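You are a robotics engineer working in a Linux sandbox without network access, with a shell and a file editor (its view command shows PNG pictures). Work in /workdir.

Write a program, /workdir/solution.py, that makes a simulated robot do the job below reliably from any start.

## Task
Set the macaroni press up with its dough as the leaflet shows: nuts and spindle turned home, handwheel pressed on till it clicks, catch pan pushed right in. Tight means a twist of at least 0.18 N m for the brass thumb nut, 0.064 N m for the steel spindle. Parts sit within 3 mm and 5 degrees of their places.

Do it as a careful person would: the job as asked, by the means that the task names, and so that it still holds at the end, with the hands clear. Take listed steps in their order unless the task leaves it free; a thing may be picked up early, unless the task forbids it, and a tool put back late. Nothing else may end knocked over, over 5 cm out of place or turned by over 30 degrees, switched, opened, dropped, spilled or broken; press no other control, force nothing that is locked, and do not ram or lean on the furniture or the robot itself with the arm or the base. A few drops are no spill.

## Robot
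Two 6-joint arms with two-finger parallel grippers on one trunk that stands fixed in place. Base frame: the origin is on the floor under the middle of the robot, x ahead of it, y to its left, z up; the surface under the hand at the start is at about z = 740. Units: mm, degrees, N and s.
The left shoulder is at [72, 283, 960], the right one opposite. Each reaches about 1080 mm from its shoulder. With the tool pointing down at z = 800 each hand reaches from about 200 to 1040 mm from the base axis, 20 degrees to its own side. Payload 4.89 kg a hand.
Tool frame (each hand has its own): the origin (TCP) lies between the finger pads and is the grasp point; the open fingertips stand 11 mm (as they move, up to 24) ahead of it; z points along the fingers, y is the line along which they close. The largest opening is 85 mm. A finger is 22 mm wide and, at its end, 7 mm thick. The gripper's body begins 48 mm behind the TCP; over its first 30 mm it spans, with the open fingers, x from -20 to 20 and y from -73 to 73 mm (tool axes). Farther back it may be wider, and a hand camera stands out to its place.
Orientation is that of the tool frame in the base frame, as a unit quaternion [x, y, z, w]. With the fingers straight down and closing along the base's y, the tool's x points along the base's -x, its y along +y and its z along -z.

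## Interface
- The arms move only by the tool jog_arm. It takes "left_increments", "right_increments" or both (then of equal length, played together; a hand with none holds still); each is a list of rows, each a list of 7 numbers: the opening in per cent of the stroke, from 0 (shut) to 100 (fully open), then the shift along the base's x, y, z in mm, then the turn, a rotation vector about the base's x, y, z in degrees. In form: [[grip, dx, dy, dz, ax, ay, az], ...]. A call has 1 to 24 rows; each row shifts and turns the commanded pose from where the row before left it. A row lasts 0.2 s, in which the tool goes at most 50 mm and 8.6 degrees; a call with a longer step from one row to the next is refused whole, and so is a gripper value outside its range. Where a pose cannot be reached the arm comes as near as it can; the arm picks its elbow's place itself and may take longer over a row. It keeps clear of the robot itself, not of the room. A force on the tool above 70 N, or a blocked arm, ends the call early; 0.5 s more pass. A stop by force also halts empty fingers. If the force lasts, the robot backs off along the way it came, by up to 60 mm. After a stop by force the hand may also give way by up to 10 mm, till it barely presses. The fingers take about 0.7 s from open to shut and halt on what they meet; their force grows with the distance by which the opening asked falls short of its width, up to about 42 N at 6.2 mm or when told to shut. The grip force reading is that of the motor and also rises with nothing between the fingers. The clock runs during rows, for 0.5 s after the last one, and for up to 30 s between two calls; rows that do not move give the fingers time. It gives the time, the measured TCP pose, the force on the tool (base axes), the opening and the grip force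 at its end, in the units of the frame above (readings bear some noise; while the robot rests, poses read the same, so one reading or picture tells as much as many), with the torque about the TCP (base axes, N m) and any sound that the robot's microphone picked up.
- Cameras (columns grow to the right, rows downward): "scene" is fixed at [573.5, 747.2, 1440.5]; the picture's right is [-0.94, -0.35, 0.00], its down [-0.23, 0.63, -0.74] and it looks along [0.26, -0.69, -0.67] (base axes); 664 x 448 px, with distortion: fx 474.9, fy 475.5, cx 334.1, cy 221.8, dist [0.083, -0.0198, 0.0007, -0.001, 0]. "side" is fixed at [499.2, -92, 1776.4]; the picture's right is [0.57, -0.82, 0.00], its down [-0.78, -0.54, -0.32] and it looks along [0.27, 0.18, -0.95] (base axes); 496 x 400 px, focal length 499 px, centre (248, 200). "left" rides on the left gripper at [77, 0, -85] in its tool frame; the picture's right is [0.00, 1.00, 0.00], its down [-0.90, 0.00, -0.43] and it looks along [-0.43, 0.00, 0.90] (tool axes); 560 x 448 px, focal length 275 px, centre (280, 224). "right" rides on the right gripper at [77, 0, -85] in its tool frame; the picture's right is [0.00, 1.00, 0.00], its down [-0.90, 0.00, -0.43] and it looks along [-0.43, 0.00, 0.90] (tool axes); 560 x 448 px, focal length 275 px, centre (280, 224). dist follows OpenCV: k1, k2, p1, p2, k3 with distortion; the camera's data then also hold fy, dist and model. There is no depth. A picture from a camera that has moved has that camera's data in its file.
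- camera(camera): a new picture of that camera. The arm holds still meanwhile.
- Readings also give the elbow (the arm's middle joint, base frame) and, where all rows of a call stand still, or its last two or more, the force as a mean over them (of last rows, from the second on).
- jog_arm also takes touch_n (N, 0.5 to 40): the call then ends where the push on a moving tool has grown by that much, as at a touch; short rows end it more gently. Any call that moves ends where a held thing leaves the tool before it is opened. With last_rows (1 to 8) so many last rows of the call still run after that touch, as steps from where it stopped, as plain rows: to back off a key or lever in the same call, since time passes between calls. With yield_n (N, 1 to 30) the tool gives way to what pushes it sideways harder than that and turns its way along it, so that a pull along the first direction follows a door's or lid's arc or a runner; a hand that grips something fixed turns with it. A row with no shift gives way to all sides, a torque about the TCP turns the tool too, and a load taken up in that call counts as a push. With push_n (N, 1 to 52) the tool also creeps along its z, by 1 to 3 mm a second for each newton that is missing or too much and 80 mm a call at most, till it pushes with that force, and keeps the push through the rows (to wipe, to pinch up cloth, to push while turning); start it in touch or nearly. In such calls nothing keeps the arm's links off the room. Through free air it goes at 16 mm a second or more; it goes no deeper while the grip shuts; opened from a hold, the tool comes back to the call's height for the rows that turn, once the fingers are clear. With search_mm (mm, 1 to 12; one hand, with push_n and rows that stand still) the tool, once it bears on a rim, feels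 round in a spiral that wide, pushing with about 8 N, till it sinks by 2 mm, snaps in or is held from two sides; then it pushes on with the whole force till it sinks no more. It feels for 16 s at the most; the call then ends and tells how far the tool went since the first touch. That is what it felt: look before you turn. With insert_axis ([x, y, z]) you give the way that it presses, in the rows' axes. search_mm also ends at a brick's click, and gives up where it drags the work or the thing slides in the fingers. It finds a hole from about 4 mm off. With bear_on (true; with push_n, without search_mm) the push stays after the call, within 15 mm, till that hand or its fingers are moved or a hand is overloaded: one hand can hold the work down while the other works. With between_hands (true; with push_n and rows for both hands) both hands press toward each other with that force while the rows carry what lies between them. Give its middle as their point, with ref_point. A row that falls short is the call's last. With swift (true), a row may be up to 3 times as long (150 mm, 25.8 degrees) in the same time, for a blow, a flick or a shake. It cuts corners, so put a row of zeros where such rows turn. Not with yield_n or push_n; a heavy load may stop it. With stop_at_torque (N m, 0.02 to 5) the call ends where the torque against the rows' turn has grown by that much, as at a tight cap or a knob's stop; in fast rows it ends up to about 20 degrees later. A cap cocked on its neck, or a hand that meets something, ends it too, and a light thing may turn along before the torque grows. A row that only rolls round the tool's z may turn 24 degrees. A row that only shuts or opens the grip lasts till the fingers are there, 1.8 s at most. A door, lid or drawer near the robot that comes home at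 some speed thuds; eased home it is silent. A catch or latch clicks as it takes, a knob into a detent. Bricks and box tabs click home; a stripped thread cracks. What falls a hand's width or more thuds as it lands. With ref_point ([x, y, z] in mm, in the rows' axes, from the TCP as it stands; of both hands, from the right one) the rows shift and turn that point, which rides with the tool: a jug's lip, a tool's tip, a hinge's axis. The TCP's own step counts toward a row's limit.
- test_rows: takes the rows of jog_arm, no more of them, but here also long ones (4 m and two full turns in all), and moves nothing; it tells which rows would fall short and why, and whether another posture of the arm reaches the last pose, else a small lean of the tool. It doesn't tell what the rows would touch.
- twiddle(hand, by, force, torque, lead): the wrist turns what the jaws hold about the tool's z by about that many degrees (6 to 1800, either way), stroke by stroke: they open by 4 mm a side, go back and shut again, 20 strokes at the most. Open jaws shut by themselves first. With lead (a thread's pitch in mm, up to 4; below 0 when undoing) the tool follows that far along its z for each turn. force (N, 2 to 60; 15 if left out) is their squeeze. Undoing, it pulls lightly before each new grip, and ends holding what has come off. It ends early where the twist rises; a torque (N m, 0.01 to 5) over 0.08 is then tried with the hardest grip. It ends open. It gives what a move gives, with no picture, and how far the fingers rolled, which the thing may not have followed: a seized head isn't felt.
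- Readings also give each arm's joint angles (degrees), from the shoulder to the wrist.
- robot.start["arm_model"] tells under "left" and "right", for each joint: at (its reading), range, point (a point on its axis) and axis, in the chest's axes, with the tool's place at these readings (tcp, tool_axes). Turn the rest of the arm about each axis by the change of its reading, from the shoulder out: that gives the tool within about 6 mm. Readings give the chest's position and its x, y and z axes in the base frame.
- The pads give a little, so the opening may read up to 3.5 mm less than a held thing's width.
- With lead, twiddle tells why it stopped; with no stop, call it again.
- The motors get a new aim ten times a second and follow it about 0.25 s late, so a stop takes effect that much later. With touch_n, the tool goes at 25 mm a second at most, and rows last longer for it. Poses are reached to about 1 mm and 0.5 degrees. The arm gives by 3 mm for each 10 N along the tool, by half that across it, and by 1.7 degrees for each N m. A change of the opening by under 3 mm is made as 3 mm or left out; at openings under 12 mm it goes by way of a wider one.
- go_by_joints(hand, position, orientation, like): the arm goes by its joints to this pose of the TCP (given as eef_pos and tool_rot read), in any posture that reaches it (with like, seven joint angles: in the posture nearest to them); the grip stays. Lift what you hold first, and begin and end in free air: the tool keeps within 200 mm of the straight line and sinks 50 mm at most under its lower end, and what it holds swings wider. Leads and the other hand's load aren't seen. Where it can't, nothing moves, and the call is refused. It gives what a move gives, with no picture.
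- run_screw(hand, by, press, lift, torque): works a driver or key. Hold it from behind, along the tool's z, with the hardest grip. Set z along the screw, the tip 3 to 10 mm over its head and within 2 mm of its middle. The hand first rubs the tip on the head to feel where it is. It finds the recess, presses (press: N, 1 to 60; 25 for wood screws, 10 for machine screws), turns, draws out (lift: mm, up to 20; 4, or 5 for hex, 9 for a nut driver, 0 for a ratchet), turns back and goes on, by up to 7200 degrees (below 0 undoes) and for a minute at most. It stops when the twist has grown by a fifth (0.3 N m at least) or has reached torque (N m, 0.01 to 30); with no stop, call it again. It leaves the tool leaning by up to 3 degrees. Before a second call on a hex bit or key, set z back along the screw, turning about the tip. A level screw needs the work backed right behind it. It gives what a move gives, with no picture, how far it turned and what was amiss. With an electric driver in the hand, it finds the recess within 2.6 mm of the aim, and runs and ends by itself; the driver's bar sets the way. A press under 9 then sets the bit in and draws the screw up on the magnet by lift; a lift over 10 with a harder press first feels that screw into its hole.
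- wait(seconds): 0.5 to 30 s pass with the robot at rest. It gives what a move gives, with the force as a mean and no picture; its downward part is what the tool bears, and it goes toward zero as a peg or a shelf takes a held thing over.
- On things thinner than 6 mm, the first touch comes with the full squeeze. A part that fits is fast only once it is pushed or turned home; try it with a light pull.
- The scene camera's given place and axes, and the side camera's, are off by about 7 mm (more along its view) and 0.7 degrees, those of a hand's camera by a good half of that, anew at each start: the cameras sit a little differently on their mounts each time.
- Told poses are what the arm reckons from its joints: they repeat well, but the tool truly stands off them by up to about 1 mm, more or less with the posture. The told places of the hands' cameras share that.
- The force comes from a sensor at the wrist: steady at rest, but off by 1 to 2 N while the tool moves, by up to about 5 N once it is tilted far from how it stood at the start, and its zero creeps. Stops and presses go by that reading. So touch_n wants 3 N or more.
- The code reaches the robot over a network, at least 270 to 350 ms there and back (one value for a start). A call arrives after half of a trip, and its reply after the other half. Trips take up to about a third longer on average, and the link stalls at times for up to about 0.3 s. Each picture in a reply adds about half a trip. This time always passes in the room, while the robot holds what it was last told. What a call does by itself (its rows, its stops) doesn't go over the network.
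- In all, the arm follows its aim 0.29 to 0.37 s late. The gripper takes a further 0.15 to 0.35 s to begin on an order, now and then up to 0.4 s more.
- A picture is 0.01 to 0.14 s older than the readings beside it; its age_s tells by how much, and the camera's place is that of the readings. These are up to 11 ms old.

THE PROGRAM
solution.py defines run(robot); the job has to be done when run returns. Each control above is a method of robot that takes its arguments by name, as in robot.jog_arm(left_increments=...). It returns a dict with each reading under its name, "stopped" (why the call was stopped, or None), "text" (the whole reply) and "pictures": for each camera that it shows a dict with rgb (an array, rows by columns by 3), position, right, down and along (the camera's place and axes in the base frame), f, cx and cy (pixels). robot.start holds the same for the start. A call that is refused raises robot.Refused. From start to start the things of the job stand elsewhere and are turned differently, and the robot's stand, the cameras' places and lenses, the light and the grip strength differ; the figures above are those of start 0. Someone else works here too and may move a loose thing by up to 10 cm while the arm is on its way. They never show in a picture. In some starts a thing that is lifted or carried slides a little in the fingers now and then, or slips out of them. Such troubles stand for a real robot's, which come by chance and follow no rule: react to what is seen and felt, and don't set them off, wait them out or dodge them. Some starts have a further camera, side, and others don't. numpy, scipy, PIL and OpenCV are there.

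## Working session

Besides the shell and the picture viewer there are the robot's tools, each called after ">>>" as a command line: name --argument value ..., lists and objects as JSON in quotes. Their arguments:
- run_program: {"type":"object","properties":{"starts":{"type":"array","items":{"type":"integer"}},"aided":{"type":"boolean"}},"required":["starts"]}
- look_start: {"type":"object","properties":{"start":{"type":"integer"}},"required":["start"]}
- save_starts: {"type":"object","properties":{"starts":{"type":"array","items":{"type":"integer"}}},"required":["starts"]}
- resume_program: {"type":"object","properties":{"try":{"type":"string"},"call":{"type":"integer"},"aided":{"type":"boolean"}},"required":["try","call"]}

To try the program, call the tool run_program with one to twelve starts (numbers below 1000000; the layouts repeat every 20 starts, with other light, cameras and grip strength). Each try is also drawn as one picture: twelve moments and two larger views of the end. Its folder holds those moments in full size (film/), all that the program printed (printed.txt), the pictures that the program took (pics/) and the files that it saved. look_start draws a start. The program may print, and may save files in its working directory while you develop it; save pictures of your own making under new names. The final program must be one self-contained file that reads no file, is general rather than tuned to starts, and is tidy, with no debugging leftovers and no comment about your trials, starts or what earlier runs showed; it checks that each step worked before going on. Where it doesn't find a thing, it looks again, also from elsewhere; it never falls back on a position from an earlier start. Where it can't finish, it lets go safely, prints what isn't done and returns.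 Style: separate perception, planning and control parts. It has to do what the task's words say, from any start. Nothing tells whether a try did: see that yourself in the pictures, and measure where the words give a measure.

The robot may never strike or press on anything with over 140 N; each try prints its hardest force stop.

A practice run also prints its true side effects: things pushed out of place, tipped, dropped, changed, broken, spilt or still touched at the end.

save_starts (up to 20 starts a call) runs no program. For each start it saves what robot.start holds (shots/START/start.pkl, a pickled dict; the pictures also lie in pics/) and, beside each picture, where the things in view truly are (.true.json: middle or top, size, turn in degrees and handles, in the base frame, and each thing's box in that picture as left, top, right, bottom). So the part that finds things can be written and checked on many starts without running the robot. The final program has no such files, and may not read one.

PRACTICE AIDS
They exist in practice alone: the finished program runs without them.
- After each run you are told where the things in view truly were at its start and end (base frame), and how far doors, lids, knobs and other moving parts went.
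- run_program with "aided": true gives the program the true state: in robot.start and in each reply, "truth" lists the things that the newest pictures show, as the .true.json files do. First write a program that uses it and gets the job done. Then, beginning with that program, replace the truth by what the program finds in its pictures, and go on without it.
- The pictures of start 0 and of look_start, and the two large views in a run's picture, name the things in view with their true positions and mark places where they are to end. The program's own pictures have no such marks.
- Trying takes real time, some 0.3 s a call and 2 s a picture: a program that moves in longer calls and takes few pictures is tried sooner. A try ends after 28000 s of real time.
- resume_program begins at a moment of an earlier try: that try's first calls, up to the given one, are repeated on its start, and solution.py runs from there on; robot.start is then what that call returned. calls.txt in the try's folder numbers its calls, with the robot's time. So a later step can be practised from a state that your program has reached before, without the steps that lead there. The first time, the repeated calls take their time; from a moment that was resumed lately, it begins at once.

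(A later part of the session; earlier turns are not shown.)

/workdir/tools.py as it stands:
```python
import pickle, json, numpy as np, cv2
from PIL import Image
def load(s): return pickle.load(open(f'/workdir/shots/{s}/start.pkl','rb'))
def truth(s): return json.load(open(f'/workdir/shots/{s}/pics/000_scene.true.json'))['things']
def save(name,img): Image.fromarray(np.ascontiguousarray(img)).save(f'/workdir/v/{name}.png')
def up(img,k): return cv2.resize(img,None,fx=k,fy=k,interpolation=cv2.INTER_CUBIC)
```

```bash
cd /workdir; python3 -c "
from tools import *
for s in range(20):
    d=load(s); print(s,list(d['pictures']),d['left_eef_pos'],d['right_eef_pos'],d['chest position'], d['pictures']['scene']['position'], d['pictures']['scene']['rgb'].shape,d['pictures']['left']['f'])
    o=''
    for t in truth(s):
        if 'size' not in t: o+=str(t); continue
        o+=' | %s %d,%d,%d y%d'%(t['name'].split()[-1],*t['centre'],t['yaw'])+(' T%d'%t['tilt'] if t['tilt'] else '')
    print(o)
import collections
print(collections.Counter((t['name'],tuple(t.get('size',()))) for s in range(20) for t in truth(s)))
d=load(0)
save('a',up(d['pictures']['side']['rgb'][0:190,150:390],5))
save('b',up(d['pictures']['scene']['rgb'][80:400,30:470],3))
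"
```

```text
0 ['scene', 'right', 'left', 'side'] [521.3, 325.9, 1102.2] [531.1, -180.6, 1026.4] [-0.1, 0.1, 959.8] [ 573.5  747.2 1440.5] (448, 664, 3) 275.4
 | stand 702,12,837 y-82 | die 622,345,757 y104 | barrel 848,215,786 y-46 | dough 698,353,776 y-169 | plunger 612,240,761 y141 T18 | bridge 640,-209,756 y-88 | pan 797,312,759 y-90 | nut 729,-139,757 y-78 | nut 739,-235,757 y-106 | spindle 811,-260,792 y-88 | handwheel 863,-163,757 y84 T27 | board 730,-207,759 y-88 | board 740,260,744 y-90
1 ['scene', 'right', 'left', 'side'] [551.2, 285.2, 1108.5] [519.4, -211.9, 1111.6] [-0.0, -0.1, 960.2] [ 136.8  636.2 1346.6] (448, 664, 3) 275.4
 | stand 593,-23,837 y-7 | die 491,165,757 y83 | barrel 668,176,786 y-95 | dough 494,260,776 y179 | plunger 586,184,763 y-95 | bridge 501,-274,756 y-78 | pan 637,291,759 y49 | nut 551,-159,752 y-114 T52 | nut 552,-280,757 y72 | spindle 679,-293,792 y-78 | handwheel 669,-216,762 y43 | board 588,229,744 y-95 | board 589,-256,759 y-78{'name': 'blue t-shirt', 'centre': [598.0, 554.0, 784.0], 'corners': [[510.0, 652.0, 742.0], [499.0, 511.0, 832.0], [708.0, 493.0, 761.0], [691.0, 652.0, 787.0]], 'top_z': 875.0, 'own_corners': [[709.0, 558.0, 743.0], [595.0, 555.0, 741.0], [698.0, 625.0, 741.0], [673.0, 495.0, 741.0]], 'lies_open': 0.12, 'neck': [475.0, 586.0, 743.0], 'box': [-12, 403, 108, 455]} | leaflet 849,148,873 y-96
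2 ['scene', 'right', 'left', 'side'] [541.9, 143.8, 1062.6] [651.3, -352.7, 1097.1] [0.0, 0.1, 960.1] [ 133.  -663.5 1360.9] (448, 664, 3) 275.4
 | stand 683,-132,837 y-164 | die 592,73,757 y-154 | barrel 791,34,786 y-137 | dough 649,176,776 y-48 | plunger 701,63,763 y-86 | bridge 580,-352,756 y87 | pan 764,200,759 y-101 | nut 677,-274,757 y-127 | nut 667,-424,757 y137 | spindle 759,-414,792 y-89 | handwheel 777,-342,762 y97 | board 677,-361,759 y-89 | board 696,108,744 y-86{'name': 'blue t-shirt', 'centre': [698.0, 454.0, 784.0], 'corners': [[610.0, 552.0, 742.0], [599.0, 411.0, 832.0], [808.0, 393.0, 761.0], [791.0, 552.0, 787.0]], 'top_z': 875.0, 'own_corners': [[809.0, 458.0, 743.0], [695.0, 455.0, 741.0], [798.0, 525.0, 741.0], [773.0, 395.0, 741.0]], 'lies_open': 0.12, 'neck': [575.0, 486.0, 743.0], 'box': [102, 107, 219, 181]}
3 ['scene', 'right', 'left', 'side'] [636.5, 228.2, 1004.0] [540.6, -271.0, 1013.2] [-0.1, 0.0, 960.0] [ 230.6  350.  1601. ] (448, 664, 3) 275.4
 | stand 708,-25,837 y31 | die 567,200,756 y88 T20 | barrel 775,165,786 y-90 | dough 610,300,776 y-74 | plunger 692,165,763 y-90 | bridge 596,-250,756 y83 | pan 763,309,758 y75 T10 | nut 660,-186,757 y26 | nut 694,-342,757 y-87 | spindle 770,-315,792 y-90 | handwheel 787,-252,762 y105 | board 690,210,744 y-90 | board 690,-260,759 y-90 | leaflet 966,123,873 y-86{'name': 'blue t-shirt', 'centre': [698.0, 554.0, 784.0], 'corners': [[610.0, 652.0, 742.0], [599.0, 511.0, 832.0], [808.0, 493.0, 761.0], [791.0, 652.0, 787.0]], 'top_z': 875.0, 'own_corners': [[809.0, 558.0, 743.0], [695.0, 555.0, 741.0], [798.0, 625.0, 741.0], [773.0, 495.0, 741.0]], 'lies_open': 0.12, 'neck': [575.0, 586.0, 743.0], 'box': [-14, 382, 20, 456]}{'name': 'red napkin', 'centre': [669.0, -559.0, 758.0], 'corners': [[582.0, -525.0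, 741.0], [652.0, -655.0, 745.0], [781.0, -527.0, 750.0], [701.0, -466.0, 771.0]], 'top_z': 797.0, 'own_corners': [[664.0, -644.0, 741.0], [582.0, -525.0, 741.0], [612.0, -513.0, 741.0], [768.0, -526.0, 741.0]], 'lies_open': 0.29, 'box': [421, 95, 498, 143]}
4 ['scene', 'right', 'left', 'side'] [571.7, 248.2, 1026.5] [615.6, -244.9, 1037.9] [0.0, 0.1, 959.9] [ 159.7  636.7 1393.1] (448, 664, 3) 275.4
 | stand 653,44,837 y-97 | die 610,215,757 y-90 | barrel 798,233,786 y90 | dough 655,413,764 y-7 T87 | plunger 692,215,763 y-90 | bridge 562,-217,755 y138 T7 | pan 790,372,756 y180 T11 | nut 697,-165,757 y37 | nut 680,-280,757 y21 | spindle 770,-265,792 y-90 | handwheel 780,-117,762 y-173 | board 690,-210,759 y-90 | board 690,260,744 y-90{'name': 'red napkin', 'centre': [669.0, -509.0, 758.0], 'corners': [[582.0, -475.0, 741.0], [652.0, -605.0, 745.0], [781.0, -477.0, 750.0], [701.0, -416.0, 771.0]], 'top_z': 797.0, 'own_corners': [[664.0, -594.0, 741.0], [582.0, -475.0, 741.0], [612.0, -463.0, 741.0], [768.0, -476.0, 741.0]], 'lies_open': 0.29, 'box': [447, 92, 535, 138]} | leaflet 969,229,873 y-86{'name': 'blue t-shirt', 'centre': [698.0, 604.0, 784.0], 'corners': [[610.0, 702.0, 742.0], [599.0, 561.0, 832.0], [808.0, 543.0, 761.0], [791.0, 702.0, 787.0]], 'top_z': 875.0, 'own_corners': [[809.0, 608.0, 743.0], [695.0, 605.0, 741.0], [798.0, 675.0, 741.0], [773.0, 545.0, 741.0]], 'lies_open': 0.12, 'neck': [575.0, 636.0, 743.0], 'box': [-11, 346, 91, 454]}
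5 ['scene', 'right', 'left', 'side'] [613.2, 271.0, 1110.7] [621.2, -260.0, 1032.8] [0.1, 0.0, 960.0] [ 184.1  699.8 1409.7] (448, 664, 3) 275.4
 | stand 678,22,837 y173 | die 510,188,755 y-119 T18 | barrel 744,217,786 y134 | dough 541,414,764 y2 T87 | plunger 638,214,763 y-90 | bridge 536,-168,756 y-79 | pan 673,363,757 y-103 T11 | nut 631,-141,757 y-176 | nut 599,-296,757 y-27 | spindle 718,-279,792 y-94 | handwheel 763,-171,762 y-63 | board 641,-219,759 y-94 | board 636,259,744 y-90{'name': 'red napkin', 'centre': [619.0, -509.0, 758.0], 'corners': [[532.0, -475.0, 741.0], [602.0, -605.0, 745.0], [731.0, -477.0, 750.0], [651.0, -416.0, 771.0]], 'top_z': 797.0, 'own_corners': [[614.0, -594.0, 741.0], [532.0, -475.0, 741.0], [562.0, -463.0, 741.0], [718.0, -476.0, 741.0]], 'lies_open': 0.29, 'box': [409, 111, 483, 147]} | leaflet 919,244,873 y-87
6 ['scene', 'right', 'left', 'side'] [552.0, 97.6, 1076.1] [619.9, -333.4, 1038.9] [0.1, -0.0, 959.9] [ 601.9  470.2 1598.7] (448, 664, 3) 275.4
 | stand 638,-129,837 y177 | die 521,73,757 y28 | barrel 756,32,784 y26 T16 | dough 522,266,764 y-154 T87 | plunger 636,35,763 y-75 | bridge 548,-369,756 y-82 | pan 744,207,759 y3 T10 | nut 631,-276,757 y-16 | nut 627,-399,757 y-82 | spindle 723,-401,792 y-82 | handwheel 736,-326,762 y145 | board 637,-357,759 y-82 | board 640,110,744 y-90{'name': 'red napkin', 'centre': [619.0, -658.0, 758.0], 'corners': [[533.0, -625.0, 741.0], [602.0, -755.0, 745.0], [731.0, -627.0, 750.0], [652.0, -566.0, 771.0]], 'top_z': 797.0, 'own_corners': [[614.0, -743.0, 741.0], [533.0, -625.0, 741.0], [562.0, -613.0, 741.0], [719.0, -625.0, 741.0]], 'lies_open': 0.29, 'box': [367, 18, 432, 66]} | leaflet 916,84,873 y-89
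7 ['scene', 'right', 'left', 'side'] [682.8, 384.2, 1078.2] [666.6, -319.9, 1058.4] [-0.1, 0.0, 960.1] [  92.9  719.9 1798.1] (448, 664, 3) 275.4
 | stand 597,-28,837 y-149 | die 522,178,756 y-124 T20 | barrel 730,166,786 y-93 | dough 507,311,771 y2 T13 | plunger 594,261,763 y-93 | bridge 544,-261,756 y-90 | pan 689,269,759 y-93 | nut 650,-263,757 y178 | nut 603,-308,757 y-174 | spindle 713,-317,792 y-90 | handwheel 732,-225,762 y151 | board 634,-262,759 y-90{'name': 'blue t-shirt', 'centre': [647.0, 555.0, 784.0], 'corners': [[560.0, 652.0, 742.0], [548.0, 512.0, 832.0], [758.0, 494.0, 761.0], [740.0, 652.0, 787.0]], 'top_z': 875.0, 'own_corners': [[759.0, 558.0, 743.0], [645.0, 555.0, 741.0], [747.0, 626.0, 741.0], [723.0, 495.0, 741.0]], 'lies_open': 0.12, 'neck': [524.0, 586.0, 743.0], 'box': [35, 374, 180, 453]} | board 647,215,744 y-93 | basket 775,389,1472 y-90{'name': 'red napkin', 'centre': [619.0, -558.0, 758.0], 'corners': [[533.0, -525.0, 741.0], [602.0, -655.0, 745.0], [731.0, -527.0, 750.0], [652.0, -466.0, 771.0]], 'top_z': 797.0, 'own_corners': [[614.0, -643.0, 741.0], [533.0, -525.0, 741.0], [562.0, -513.0, 741.0], [719.0, -525.0, 741.0]], 'lies_open': 0.29, 'box': [389, 108, 456, 147]}
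8 ['scene', 'right', 'left', 'side'] [643.6, 312.3, 1003.4] [542.3, -141.3, 1018.8] [-0.1, 0.2, 960.1] [ 139.9  660.5 1358.6] (448, 664, 3) 275.4
 | stand 702,19,837 y95 | die 561,186,757 y73 | barrel 740,199,786 y77 | dough 526,294,776 y-47 | plunger 664,183,763 y-87 | bridge 550,-210,756 y-90 | pan 680,360,759 y173 | nut 630,-132,757 y-10 | nut 631,-338,748 y57 | spindle 720,-265,792 y-90 | handwheel 704,-195,762 y29 | board 640,260,744 y-90 | board 640,-210,759 y-90 | leaflet 910,238,873 y-91{'name': 'blue t-shirt', 'centre': [648.0, 604.0, 784.0], 'corners': [[560.0, 702.0, 742.0], [549.0, 561.0, 832.0], [758.0, 543.0, 761.0], [741.0, 702.0, 787.0]], 'top_z': 875.0, 'own_corners': [[759.0, 608.0, 743.0], [645.0, 605.0, 741.0], [748.0, 675.0, 741.0], [723.0, 545.0, 741.0]], 'lies_open': 0.12, 'neck': [525.0, 636.0, 743.0], 'box': [-12, 363, 107, 455]}
9 ['scene', 'right', 'left', 'side'] [587.7, 358.8, 1041.7] [603.2, -165.0, 1091.0] [-0.2, 0.1, 960.1] [ 352.3  119.5 1764.1] (448, 664, 3) 275.4
 | stand 640,25,837 y-90 | die 551,278,757 y141 | barrel 754,173,783 y-163 T14 | dough 560,412,764 y155 T87 | plunger 642,215,763 y-90 | bridge 521,-180,756 y126 | pan 723,330,759 y-73 | nut 692,-222,757 y-152 | nut 628,-303,757 y0 | spindle 723,-273,792 y-87 | handwheel 772,-154,758 y32 T43 | board 640,260,744 y-90 | board 640,-222,759 y-87{'name': 'blue t-shirt', 'centre': [648.0, 604.0, 784.0], 'corners': [[560.0, 702.0, 742.0], [549.0, 561.0, 832.0], [758.0, 543.0, 761.0], [741.0, 702.0, 787.0]], 'top_z': 875.0, 'own_corners': [[759.0, 608.0, 743.0], [645.0, 605.0, 741.0], [748.0, 675.0, 741.0], [723.0, 545.0, 741.0]], 'lies_open': 0.12, 'neck': [525.0, 636.0, 743.0]} | leaflet 919,187,873 y-93
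10 ['scene', 'right', 'left', 'side'] [544.4, 133.4, 1102.7] [495.9, -261.5, 1103.1] [-0.0, -0.1, 959.9] [ 585.7  634.5 1478.8] (448, 664, 3) 275.4
 | stand 632,-85,837 y-180 | die 605,198,757 y-30 | barrel 729,84,786 y-92 | dough 468,225,764 y93 T87 | plunger 647,86,763 y-92 | bridge 512,-241,755 y-33 T6 | pan 728,233,758 y71 T9 | nut 663,-309,757 y-134 | nut 592,-382,757 y167 | spindle 720,-365,792 y-90 | handwheel 754,-231,762 y-117 | board 646,131,744 y-92 | board 640,-310,759 y-90
11 ['scene', 'right', 'left', 'side'] [533.3, 173.8, 1068.2] [707.2, -390.2, 1026.2] [-0.1, 0.1, 959.9] [ 220.8  590.9 1427. ] (448, 664, 3) 275.4
 | stand 681,-29,837 y168 | die 587,138,757 y140 | barrel 775,165,786 y-90 | dough 599,366,764 y5 T87 | plunger 693,142,763 y-143 | bridge 598,-253,756 y-93 | pan 747,262,759 y-90 | nut 718,-205,757 y70 | nut 685,-362,750 y-115 T15 | spindle 764,-317,792 y-93 | handwheel 808,-228,762 y166 | board 688,-257,759 y-93{'name': 'red napkin', 'centre': [669.0, -559.0, 758.0], 'corners': [[582.0, -525.0, 741.0], [652.0, -655.0, 745.0], [781.0, -527.0, 750.0], [701.0, -466.0, 771.0]], 'top_z': 797.0, 'own_corners': [[664.0, -644.0, 741.0], [582.0, -525.0, 741.0], [612.0, -513.0, 741.0], [768.0, -526.0, 741.0]], 'lies_open': 0.29, 'box': [465, 68, 555, 113]} | board 690,210,744 y-90
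12 ['scene', 'right', 'left', 'side'] [574.1, 297.6, 1031.9] [553.8, -241.8, 1092.5] [0.1, 0.1, 960.1] [ 696.  -549.  1599.1] (448, 664, 3) 275.4
 | stand 650,-37,837 y-158 | die 615,170,757 y-75 | barrel 781,166,786 y-145 | dough 578,263,776 y-168 | plunger 690,152,763 y-3 | bridge 562,-208,756 y9 T6 | pan 742,307,759 y-109 | nut 709,-234,757 y-28 | nut 661,-341,757 y111 | spindle 762,-325,792 y-91 | handwheel 792,-242,762 y13 | board 686,230,744 y-89 | board 684,-268,759 y-91{'name': 'blue t-shirt', 'centre': [698.0, 554.0, 784.0], 'corners': [[610.0, 652.0, 742.0], [599.0, 511.0, 832.0], [808.0, 493.0, 761.0], [791.0, 652.0, 787.0]], 'top_z': 875.0, 'own_corners': [[809.0, 558.0, 743.0], [695.0, 555.0, 741.0], [798.0, 625.0, 741.0], [773.0, 495.0, 741.0]], 'lies_open': 0.12, 'neck': [575.0, 586.0, 743.0], 'box': [398, 34, 482, 108]} | ramekin 788,-313,1450 y-90 | leaflet 948,161,873 y-87
13 ['scene', 'right', 'left', 'side'] [641.0, 323.8, 1095.0] [587.2, -181.4, 1017.5] [-0.1, 0.2, 960.2] [ 364.6  690.3 1460.2] (448, 664, 3) 275.4
 | stand 621,33,837 y-168 | die 547,230,757 y-92 | barrel 739,226,786 y-64 | dough 531,323,776 y-17 | plunger 622,212,763 y29 | bridge 550,-210,756 y-90 | pan 667,352,759 y-133 | nut 637,-181,757 y2 | nut 610,-340,748 y52 | spindle 720,-265,792 y-90 | handwheel 689,-116,762 y76 | board 640,-210,759 y-90 | board 629,272,744 y-92 | leaflet 908,208,873 y-93{'name': 'blue t-shirt', 'centre': [647.0, 605.0, 784.0], 'corners': [[560.0, 702.0, 742.0], [548.0, 562.0, 832.0], [758.0, 544.0, 761.0], [740.0, 702.0, 787.0]], 'top_z': 875.0, 'own_corners': [[759.0, 608.0, 743.0], [645.0, 605.0, 741.0], [747.0, 676.0, 741.0], [723.0, 545.0, 741.0]], 'lies_open': 0.12, 'neck': [524.0, 636.0, 743.0], 'box': [55, 418, 199, 452]}{'name': 'red napkin', 'centre':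 [619.0, -508.0, 758.0], 'corners': [[533.0, -475.0, 741.0], [602.0, -605.0, 745.0], [731.0, -477.0, 750.0], [652.0, -416.0, 771.0]], 'top_z': 797.0, 'own_corners': [[614.0, -593.0, 741.0], [533.0, -475.0, 741.0], [562.0, -463.0, 741.0], [719.0, -475.0, 741.0]], 'lies_open': 0.29, 'box': [410, 42, 485, 56]}
14 ['scene', 'right', 'left', 'side'] [615.7, 382.4, 1006.9] [533.6, -171.5, 1080.0] [0.1, -0.0, 959.9] [ 705.7 -466.  1635.9] (448, 664, 3) 275.4
 | stand 644,62,837 y-22 | die 599,246,757 y163 | barrel 802,242,786 y-128 | dough 539,453,764 y-146 T87 | plunger 661,368,763 y60 | bridge 600,-160,756 y-90 | pan 782,374,759 y-55 | nut 707,-97,757 y-120 | nut 616,-289,748 y-48 | spindle 770,-215,792 y-90 | handwheel 801,-140,762 y-79 | board 690,310,744 y-90{'name': 'blue t-shirt', 'centre': [698.0, 654.0, 784.0], 'corners': [[610.0, 752.0, 742.0], [599.0, 611.0, 832.0], [808.0, 593.0, 761.0], [791.0, 752.0, 787.0]], 'top_z': 875.0, 'own_corners': [[809.0, 658.0, 743.0], [695.0, 655.0, 741.0], [798.0, 725.0, 741.0], [773.0, 595.0, 741.0]], 'lies_open': 0.12, 'neck': [575.0, 686.0, 743.0], 'box': [433, 23, 521, 102]} | board 690,-160,759 y-90 | leaflet 957,276,873 y-90
15 ['scene', 'right', 'left', 'side'] [643.7, 213.8, 1004.2] [704.5, -337.1, 1024.2] [-0.0, 0.0, 959.9] [ 273.1 -416.  1598.8] (448, 664, 3) 275.4
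 | stand 600,-32,837 y-164 | die 616,135,757 y-78 | barrel 788,184,786 y92 | dough 610,244,776 y22 | plunger 692,165,763 y-90 | bridge 562,-262,755 y48 T7 | pan 730,297,759 y-116 | nut 668,-200,757 y12 | nut 691,-332,757 y119 | spindle 770,-315,792 y-90 | handwheel 766,-178,762 y-126 | board 690,210,744 y-90 | board 690,-260,759 y-90{'name': 'red napkin', 'centre': [669.0, -558.0, 758.0], 'corners': [[583.0, -525.0, 741.0], [652.0, -655.0, 745.0], [781.0, -527.0, 750.0], [702.0, -466.0, 771.0]], 'top_z': 797.0, 'own_corners': [[664.0, -643.0, 741.0], [583.0, -525.0, 741.0], [612.0, -513.0, 741.0], [769.0, -525.0, 741.0]], 'lies_open': 0.29} | leaflet 953,132,873 y-89{'name': 'blue t-shirt', 'centre': [697.0, 555.0, 784.0], 'corners': [[610.0, 652.0, 742.0], [598.0, 512.0, 832.0], [808.0, 494.0, 761.0], [790.0, 652.0, 787.0]], 'top_z': 875.0, 'own_corners': [[809.0, 558.0, 743.0], [695.0, 555.0, 741.0], [797.0, 626.0, 741.0], [773.0, 495.0, 741.0]], 'lies_open': 0.12, 'neck': [574.0, 586.0, 743.0], 'box': [144, 54, 246, 127]}
16 ['scene', 'right', 'left', 'side'] [672.7, 437.1, 1017.2] [589.0, -202.1, 1105.8] [-0.0, -0.1, 960.0] [ -41.4  930.2 1591.2] (448, 664, 3) 275.4
 | stand 554,99,837 y171 | die 475,253,757 y64 | barrel 685,257,786 y-9 | dough 488,400,776 y-46 | plunger 592,265,763 y-90 | bridge 464,-111,755 y29 T7 | pan 636,393,759 y91 | nut 605,-68,757 y137 | nut 558,-235,757 y88 | spindle 659,-217,792 y-97 | handwheel 633,-156,762 y-79 | board 590,310,744 y-90{'name': 'blue t-shirt', 'centre': [598.0, 654.0, 784.0], 'corners': [[510.0, 752.0, 742.0], [499.0, 611.0, 832.0], [708.0, 593.0, 761.0], [691.0, 752.0, 787.0]], 'top_z': 875.0, 'own_corners': [[709.0, 658.0, 743.0], [595.0, 655.0, 741.0], [698.0, 725.0, 741.0], [673.0, 595.0, 741.0]], 'lies_open': 0.12, 'neck':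 [475.0, 686.0, 743.0], 'box': [55, 304, 207, 452]} | leaflet 868,243,873 y-86 | board 585,-153,759 y-97{'name': 'red napkin', 'centre': [569.0, -459.0, 758.0], 'corners': [[482.0, -425.0, 741.0], [552.0, -555.0, 745.0], [681.0, -427.0, 750.0], [601.0, -366.0, 771.0]], 'top_z': 797.0, 'own_corners': [[564.0, -544.0, 741.0], [482.0, -425.0, 741.0], [512.0, -413.0, 741.0], [668.0, -426.0, 741.0]], 'lies_open': 0.29, 'box': [439, 100, 494, 137]}
17 ['scene', 'right', 'left', 'side'] [678.0, 327.9, 1080.6] [538.4, -256.6, 1063.4] [-0.0, -0.2, 959.9] [ 220.   612.4 1376.4] (448, 664, 3) 275.4
 | stand 715,-30,837 y12 | die 573,139,757 y-84 | barrel 776,157,786 y-91 | dough 603,236,776 y-58 | plunger 693,159,763 y-91 | bridge 592,-254,756 y-94 | pan 721,304,758 y-7 T9 | nut 691,-176,757 y167 | nut 660,-343,757 y177 | spindle 758,-319,792 y-94 | handwheel 759,-259,762 y79 | board 682,-259,759 y-94 | board 692,204,744 y-91{'name': 'blue t-shirt', 'centre': [698.0, 554.0, 784.0], 'corners': [[610.0, 652.0, 742.0], [599.0, 511.0, 832.0], [808.0, 493.0, 761.0], [791.0, 652.0, 787.0]], 'top_z': 875.0, 'own_corners': [[809.0, 558.0, 743.0], [695.0, 555.0, 741.0], [798.0, 625.0, 741.0], [773.0, 495.0, 741.0]], 'lies_open': 0.12, 'neck': [575.0, 586.0, 743.0], 'box': [-10, 379, 120, 454]} | leaflet 957,129,873 y-89{'name': 'red napkin', 'centre': [669.0, -559.0, 758.0], 'corners': [[582.0, -525.0, 741.0], [652.0, -655.0, 745.0], [781.0, -527.0, 750.0], [701.0, -466.0, 771.0]], 'top_z': 797.0, 'own_corners': [[664.0, -644.0, 741.0], [582.0, -525.0, 741.0], [612.0, -513.0, 741.0], [768.0, -526.0, 741.0]], 'lies_open': 0.29, 'box': [465, 109, 555, 155]}
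18 ['scene', 'right', 'left', 'side'] [526.5, 194.2, 1059.4] [523.3, -200.0, 1055.0] [-0.0, -0.2, 960.0] [ 566.4  715.9 1491.8] (448, 664, 3) 275.4
 | stand 767,15,837 y13 | die 631,233,757 y-89 | barrel 859,157,782 y-2 T11 | dough 632,334,776 y-38 | plunger 706,181,763 y-88 | bridge 673,-217,756 y-85 | pan 795,279,759 y52 | nut 769,-214,757 y89 | nut 708,-337,748 y86 | spindle 821,-251,792 y-86 | handwheel 808,-152,762 y-86 | board 737,-202,759 y-86 | board 740,260,744 y-90
19 ['scene', 'right', 'left', 'side'] [539.0, 153.4, 1068.0] [611.2, -342.5, 1058.3] [-0.1, 0.0, 959.8] [ 203.5  723.  2281.5] (448, 664, 3) 275.4
 | stand 780,-85,837 y-87 | die 657,71,757 y96 | barrel 848,124,786 y-69 | dough 612,217,776 y67 | plunger 733,117,763 y-89 | bridge 610,-310,755 y123 T8 | pan 786,215,759 y-89 | nut 742,-317,757 y-145 | nut 689,-439,748 y117 | spindle 820,-365,792 y-90 | handwheel 805,-298,762 y85 | board 740,-310,759 y-90 | board 730,162,744 y-89{'name': 'red napkin', 'centre': [719.0, -608.0, 758.0], 'corners': [[633.0, -575.0, 741.0], [702.0, -705.0, 745.0], [831.0, -577.0, 750.0], [752.0, -516.0, 771.0]], 'top_z': 797.0, 'own_corners': [[714.0, -693.0, 741.0], [633.0, -575.0, 741.0], [662.0, -563.0, 741.0], [819.0, -575.0, 741.0]], 'lies_open': 0.29, 'box': [377, 102, 434, 136]}
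Counter({('brass thumb nut', (28.0, 28.0, 16.0)): 40, ('red press stand', (190.0, 160.0, 195.0)): 20, ('brass macaroni die', (53.0, 53.0, 16.0)): 20, ('steel barrel', (60.0, 60.0, 75.0)): 20, ('pasta dough', (48.0, 48.0, 55.0)): 20, ('white plunger', (52.0, 52.0, 29.0)): 20, ('red press bridge', (160.0, 30.0, 14.0)): 20, ('steel catch pan', (70.0, 105.0, 20.0)): 20, ('steel spindle', (21.0, 24.0, 87.0)): 20, ('black handwheel', (56.0, 56.0, 26.0)): 20, ('fittings board', (190.0, 240.0, 39.0)): 20, ('dough board', (190.0, 240.0, 9.0)): 20, ('blue t-shirt', ()): 13, ('press leaflet', (420.0, 193.0, 265.0)): 13, ('red napkin', ()): 11, ('pasta basket', (146.0, 146.0, 86.0)): 1, ('sauce ramekin', (46.0, 46.0, 42.0)): 1})
```

View /workdir/v/a.png

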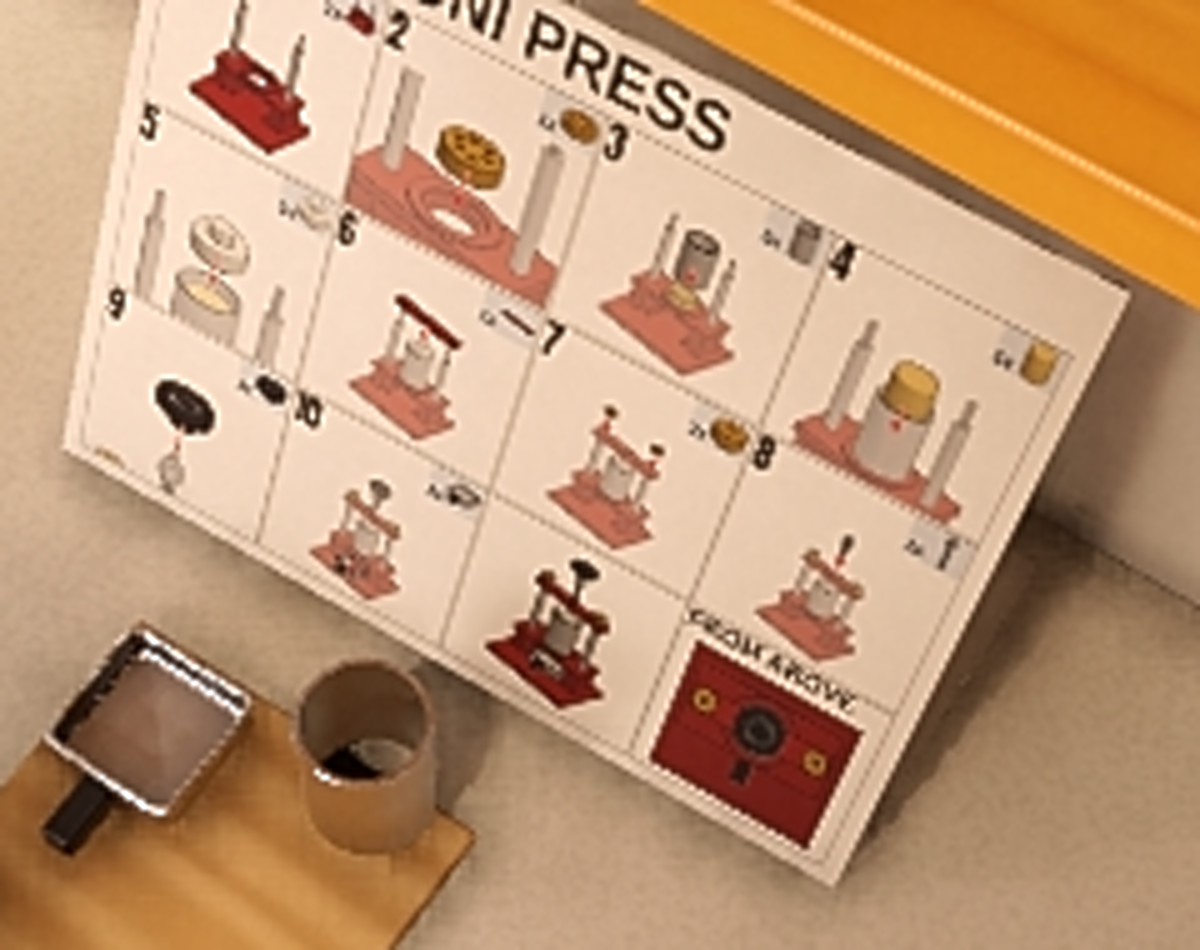

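View /workdir/v/b.png

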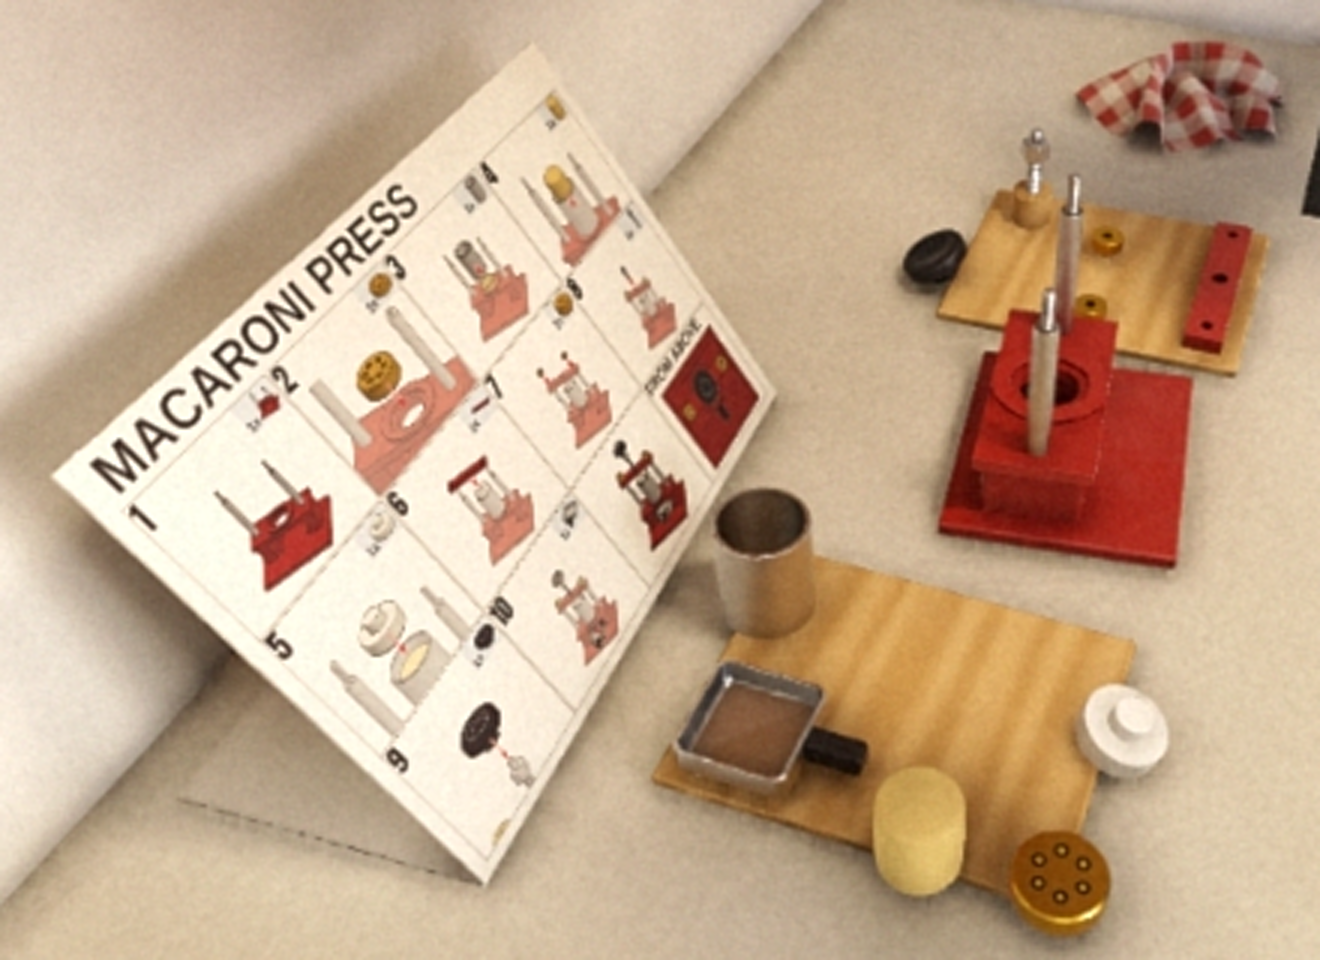

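```bash
cd /workdir; python3 -c "
from tools import *
for k in range(2):
    ims=[]
    for s in range(k*10,k*10+10):
        d=load(s); im=d['pictures']['side']['rgb'].copy(); cv2.putText(im,str(s),(5,25),0,0.9,(255,0,255),2); ims.append(im)
    ims+= [np.zeros_like(ims[0])]*2
    save(f'side{k}',np.vstack([np.hstack(ims[i*4:i*4+4]) for i in range(3)]))
"
```

```text
(no output)
```

View /workdir/v/side0.png

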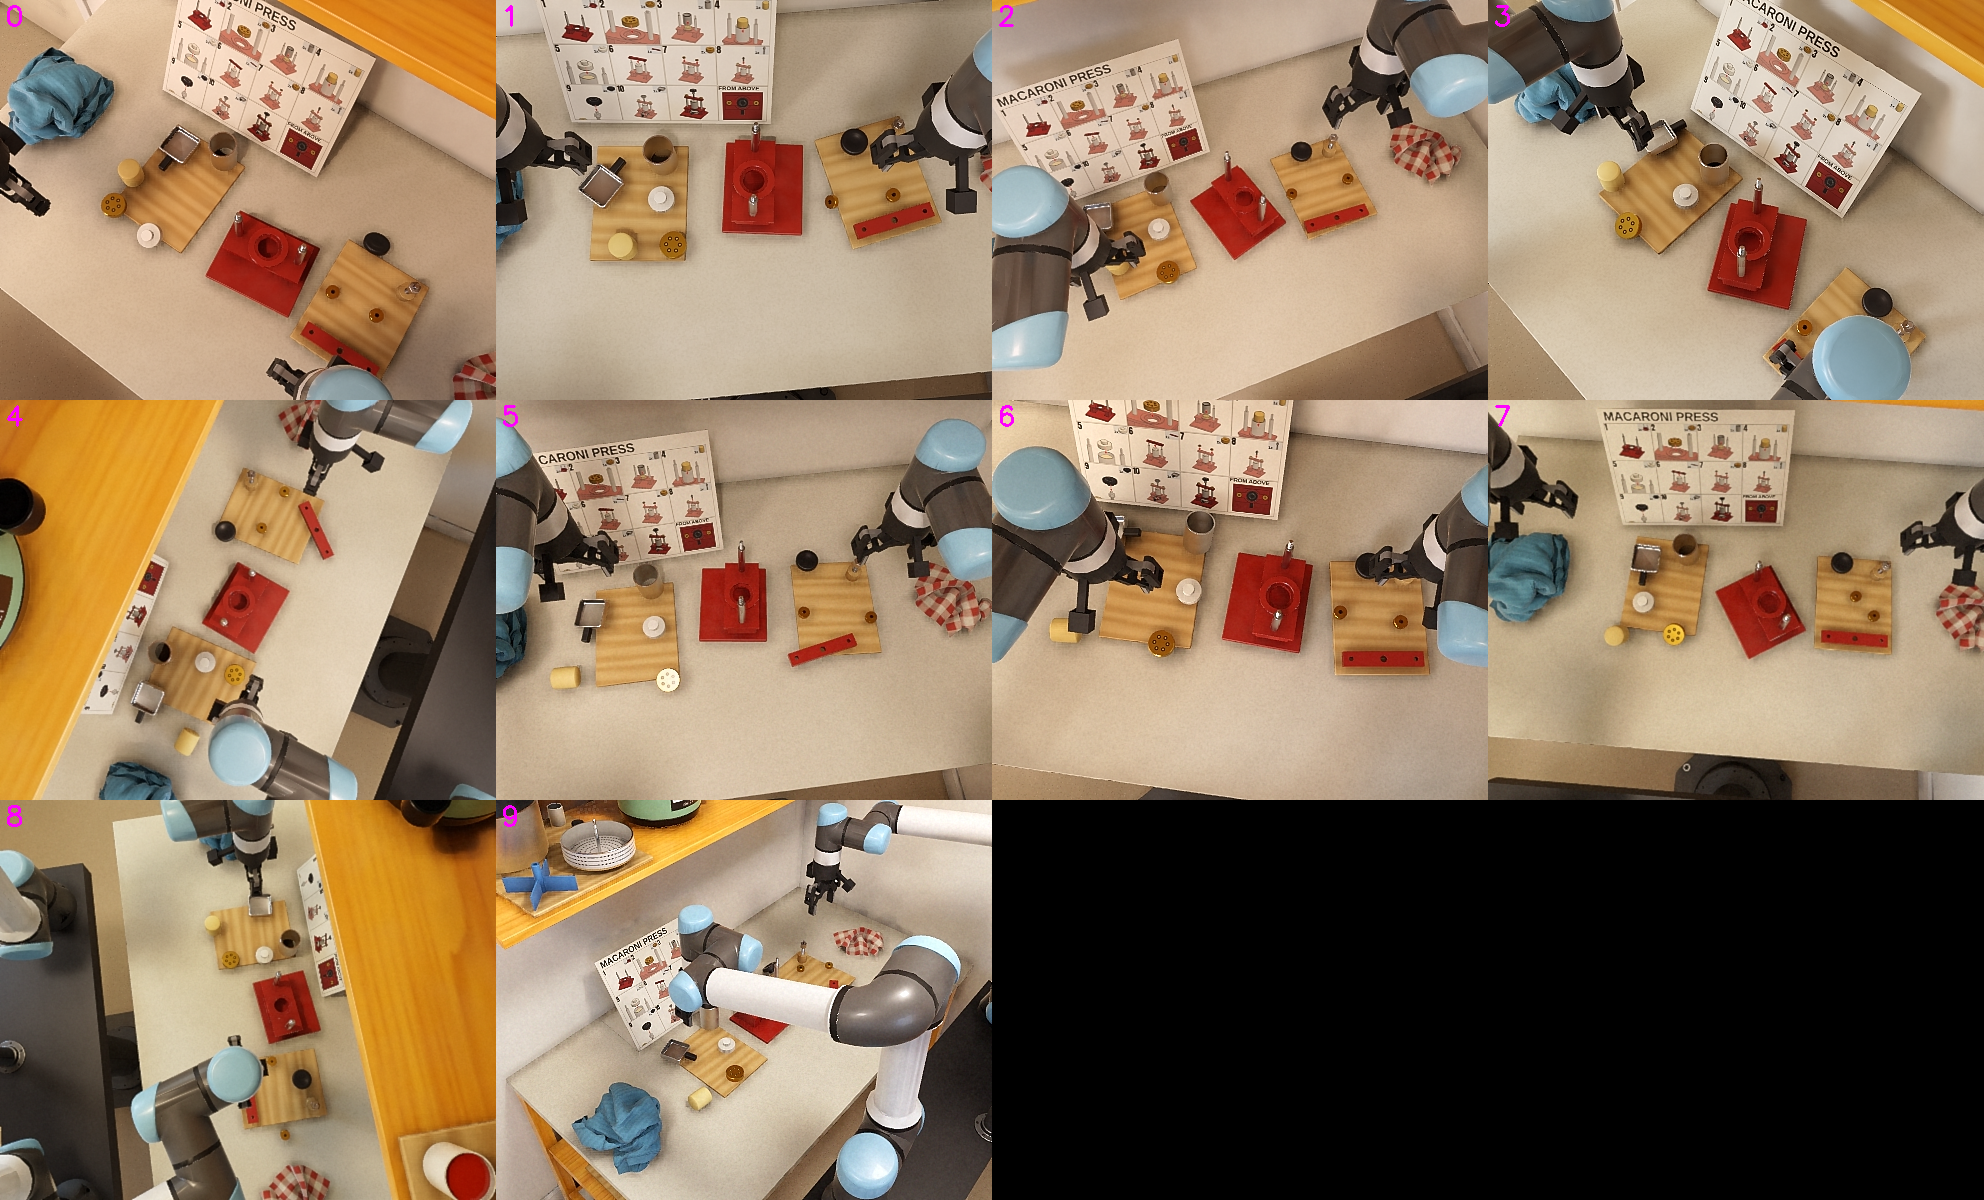

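View /workdir/v/side1.png

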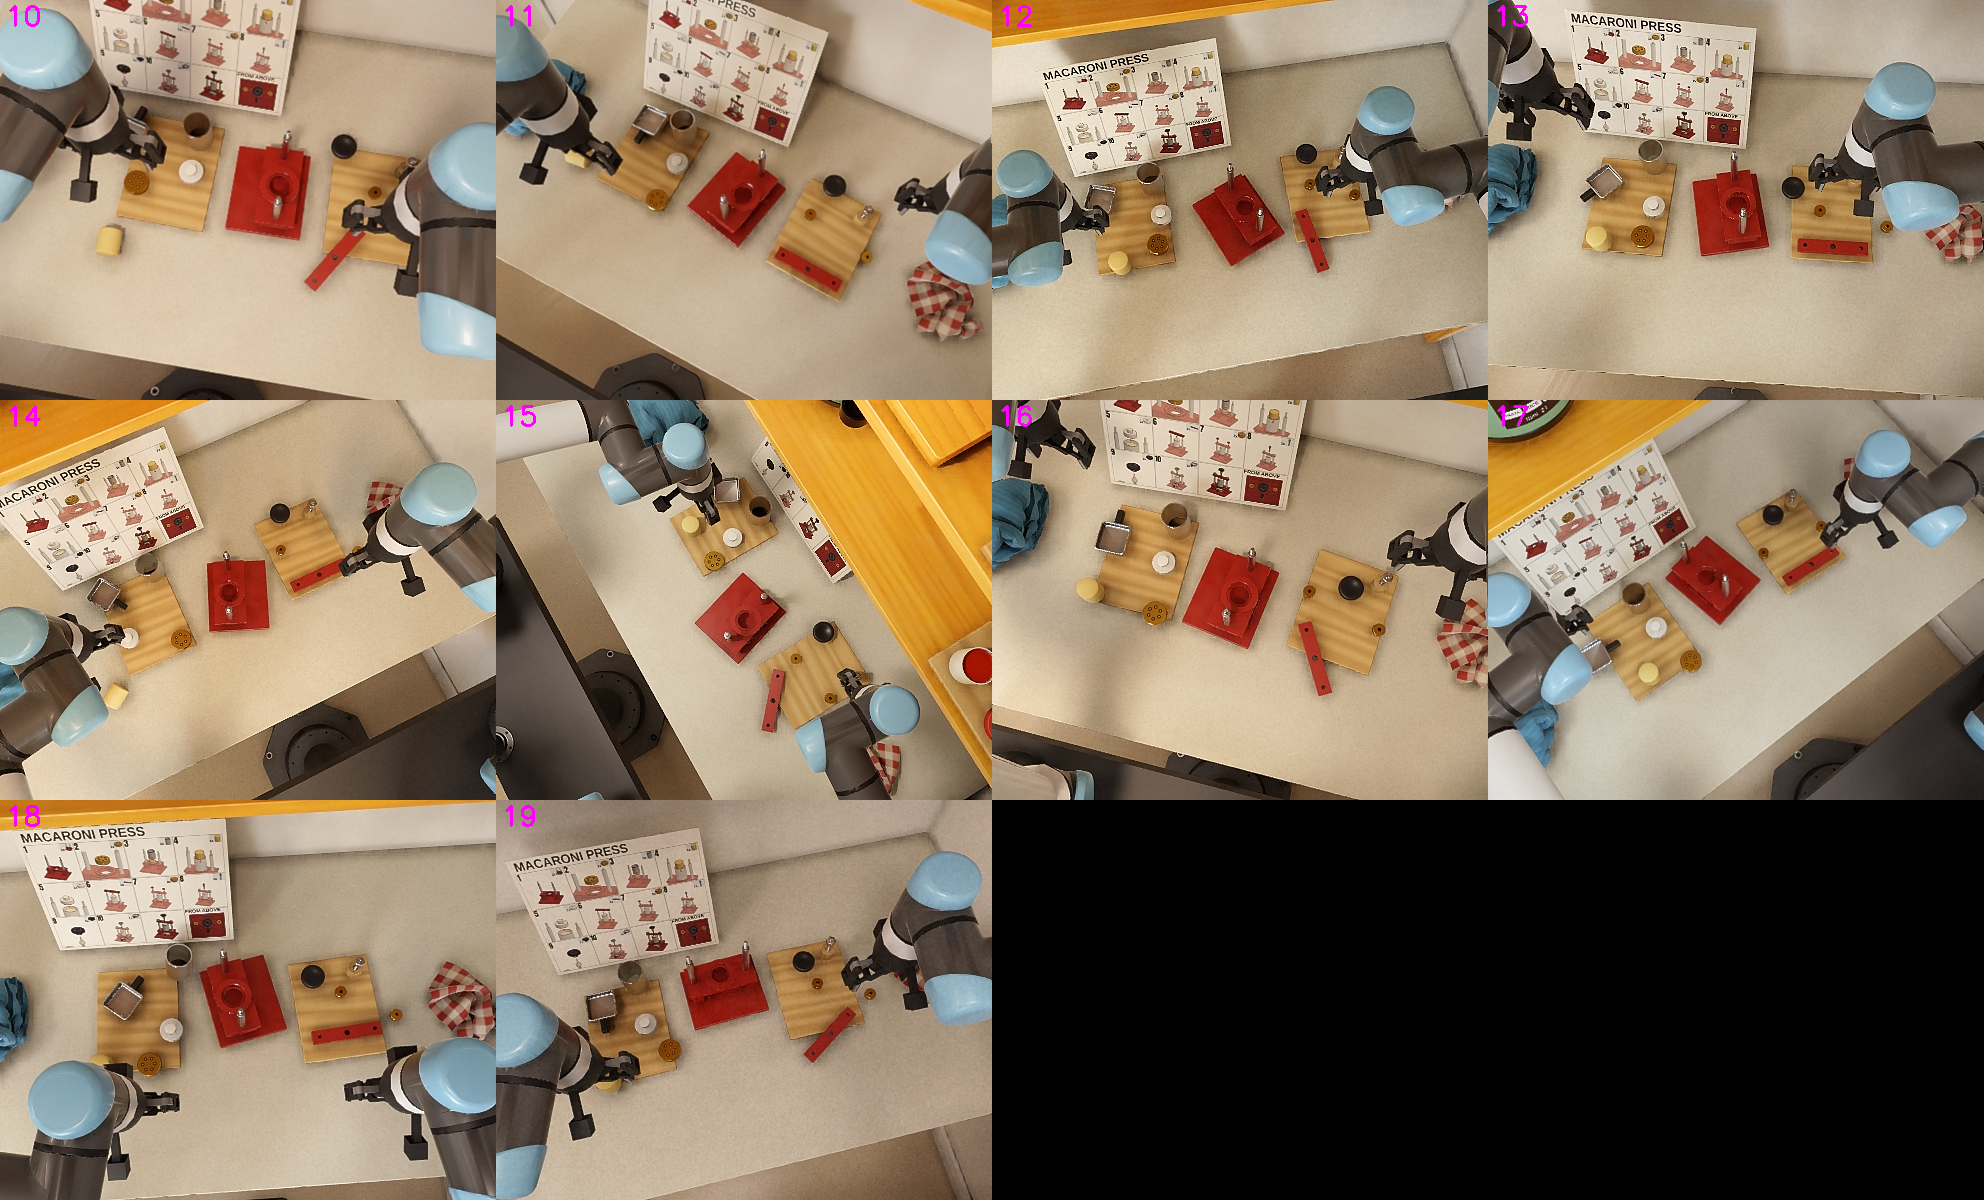

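```bash
cd /workdir; cat shots/0/pics/000_side.true.json | python3 -c "
import json,sys
for s in (0,):
  for c in ('left','side'):
    for t in json.load(open(f'shots/{s}/pics/000_{c}.true.json'))['things']:
        if 'leaf' in t['name']: print(t)
"; cat > lib0.py <<'EOF'
import numpy as np, pickle
from scipy.spatial.transform import Rotation as Rot
CAM=np.array([77.,0,-85])
def down(yaw=0,pitch=0,roll=0):
    # yaw about base z; pitch>0 tips fingers forward (away from camera side)
    R0=np.array([[-1,0,0],[0,1,0],[0,0,-1.]])
    return Rot.from_euler('z',yaw,degrees=True).as_matrix()@Rot.from_euler('y',-pitch,degrees=True).as_matrix()@Rot.from_euler('x',roll,degrees=True).as_matrix()@R0
class Arm:
    def __init__(s,robot,side,shared):
        s.r=robot; s.side=side; s.sh=shared; s.grip=100
    @property
    def last(s): return s.sh['last']
    @property
    def p(s): return np.array(s.last[s.side+'_eef_pos'],float)
    @property
    def R(s): return Rot.from_quat(s.last[s.side+'_tool_rot']).as_matrix()
    @property
    def F(s): return np.array(s.last[s.side+'_contact_force'],float)
    @property
    def w(s): return s.last[s.side+'_gripper_width']
    def jog(s,rows,**k):
        r=s.r.jog_arm(**{s.side+'_increments':[[float(x) for x in row] for row in rows]},**k); s.sh['last']=r; return r
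    def move(s,p,R=None,grip=None,step=45,**k):
        if grip is not None: s.grip=grip
        R=s.R if R is None else R
        d=np.array(p,float)-s.p; rv=Rot.from_matrix(R@s.R.T).as_rotvec(degrees=True)
        n=int(max(1,np.ceil(np.linalg.norm(d)/step),np.ceil(np.linalg.norm(rv)/8)))
        rows=[[s.grip,*(d/n),*(rv/n)]]*n
        for i in range(0,n,24): r=s.jog(rows[i:i+24],**k)
        return r
    def shot(s):
        r=s.r.camera(camera=s.side); return r
EOF
cat > explore1.py <<'EOF'
def run(robot):
    sh={'last':robot.start}
    L=Arm(robot,'left',sh); Rr=Arm(robot,'right',sh)
    T={t['name']:t for t in robot.start['truth']} if isinstance(robot.start['truth'],list) else robot.start['truth']
    print(type(robot.start['truth'])); print(T.keys())
    out={}
    def look(a,name,target,dist,yaw,pitch):
        R=down(yaw,pitch)
        al=R@np.array([-0.43,0,0.903])
        p=np.array(target)-al*dist-R@CAM
        r=a.move(p,R)
        print(name,p.round(),a.p,r['stopped'],list(r['pictures']))
        c=a.shot(); out[name]=c['pictures'][a.side]
        return r,c
    r,c=look(L,'leaf',[969,230,873],300,0,25)
    print(r['text']); print(r.keys()); print(c['text']); print(c.keys()); print(c.get('truth'))
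    look(L,'leaf1',[990,330,900],190,0,30)
    look(L,'leaf2',[990,130,900],190,0,30)
    look(L,'leaf3',[930,130,815],190,0,20)
    look(L,'leaf4',[930,330,815],190,0,20)
    L.move([600,330,1050],down())
    pickle.dump(out,open('ex1.pkl','wb'))
EOF
cat lib0.py explore1.py > solution.py
```

```text
(no output)
```

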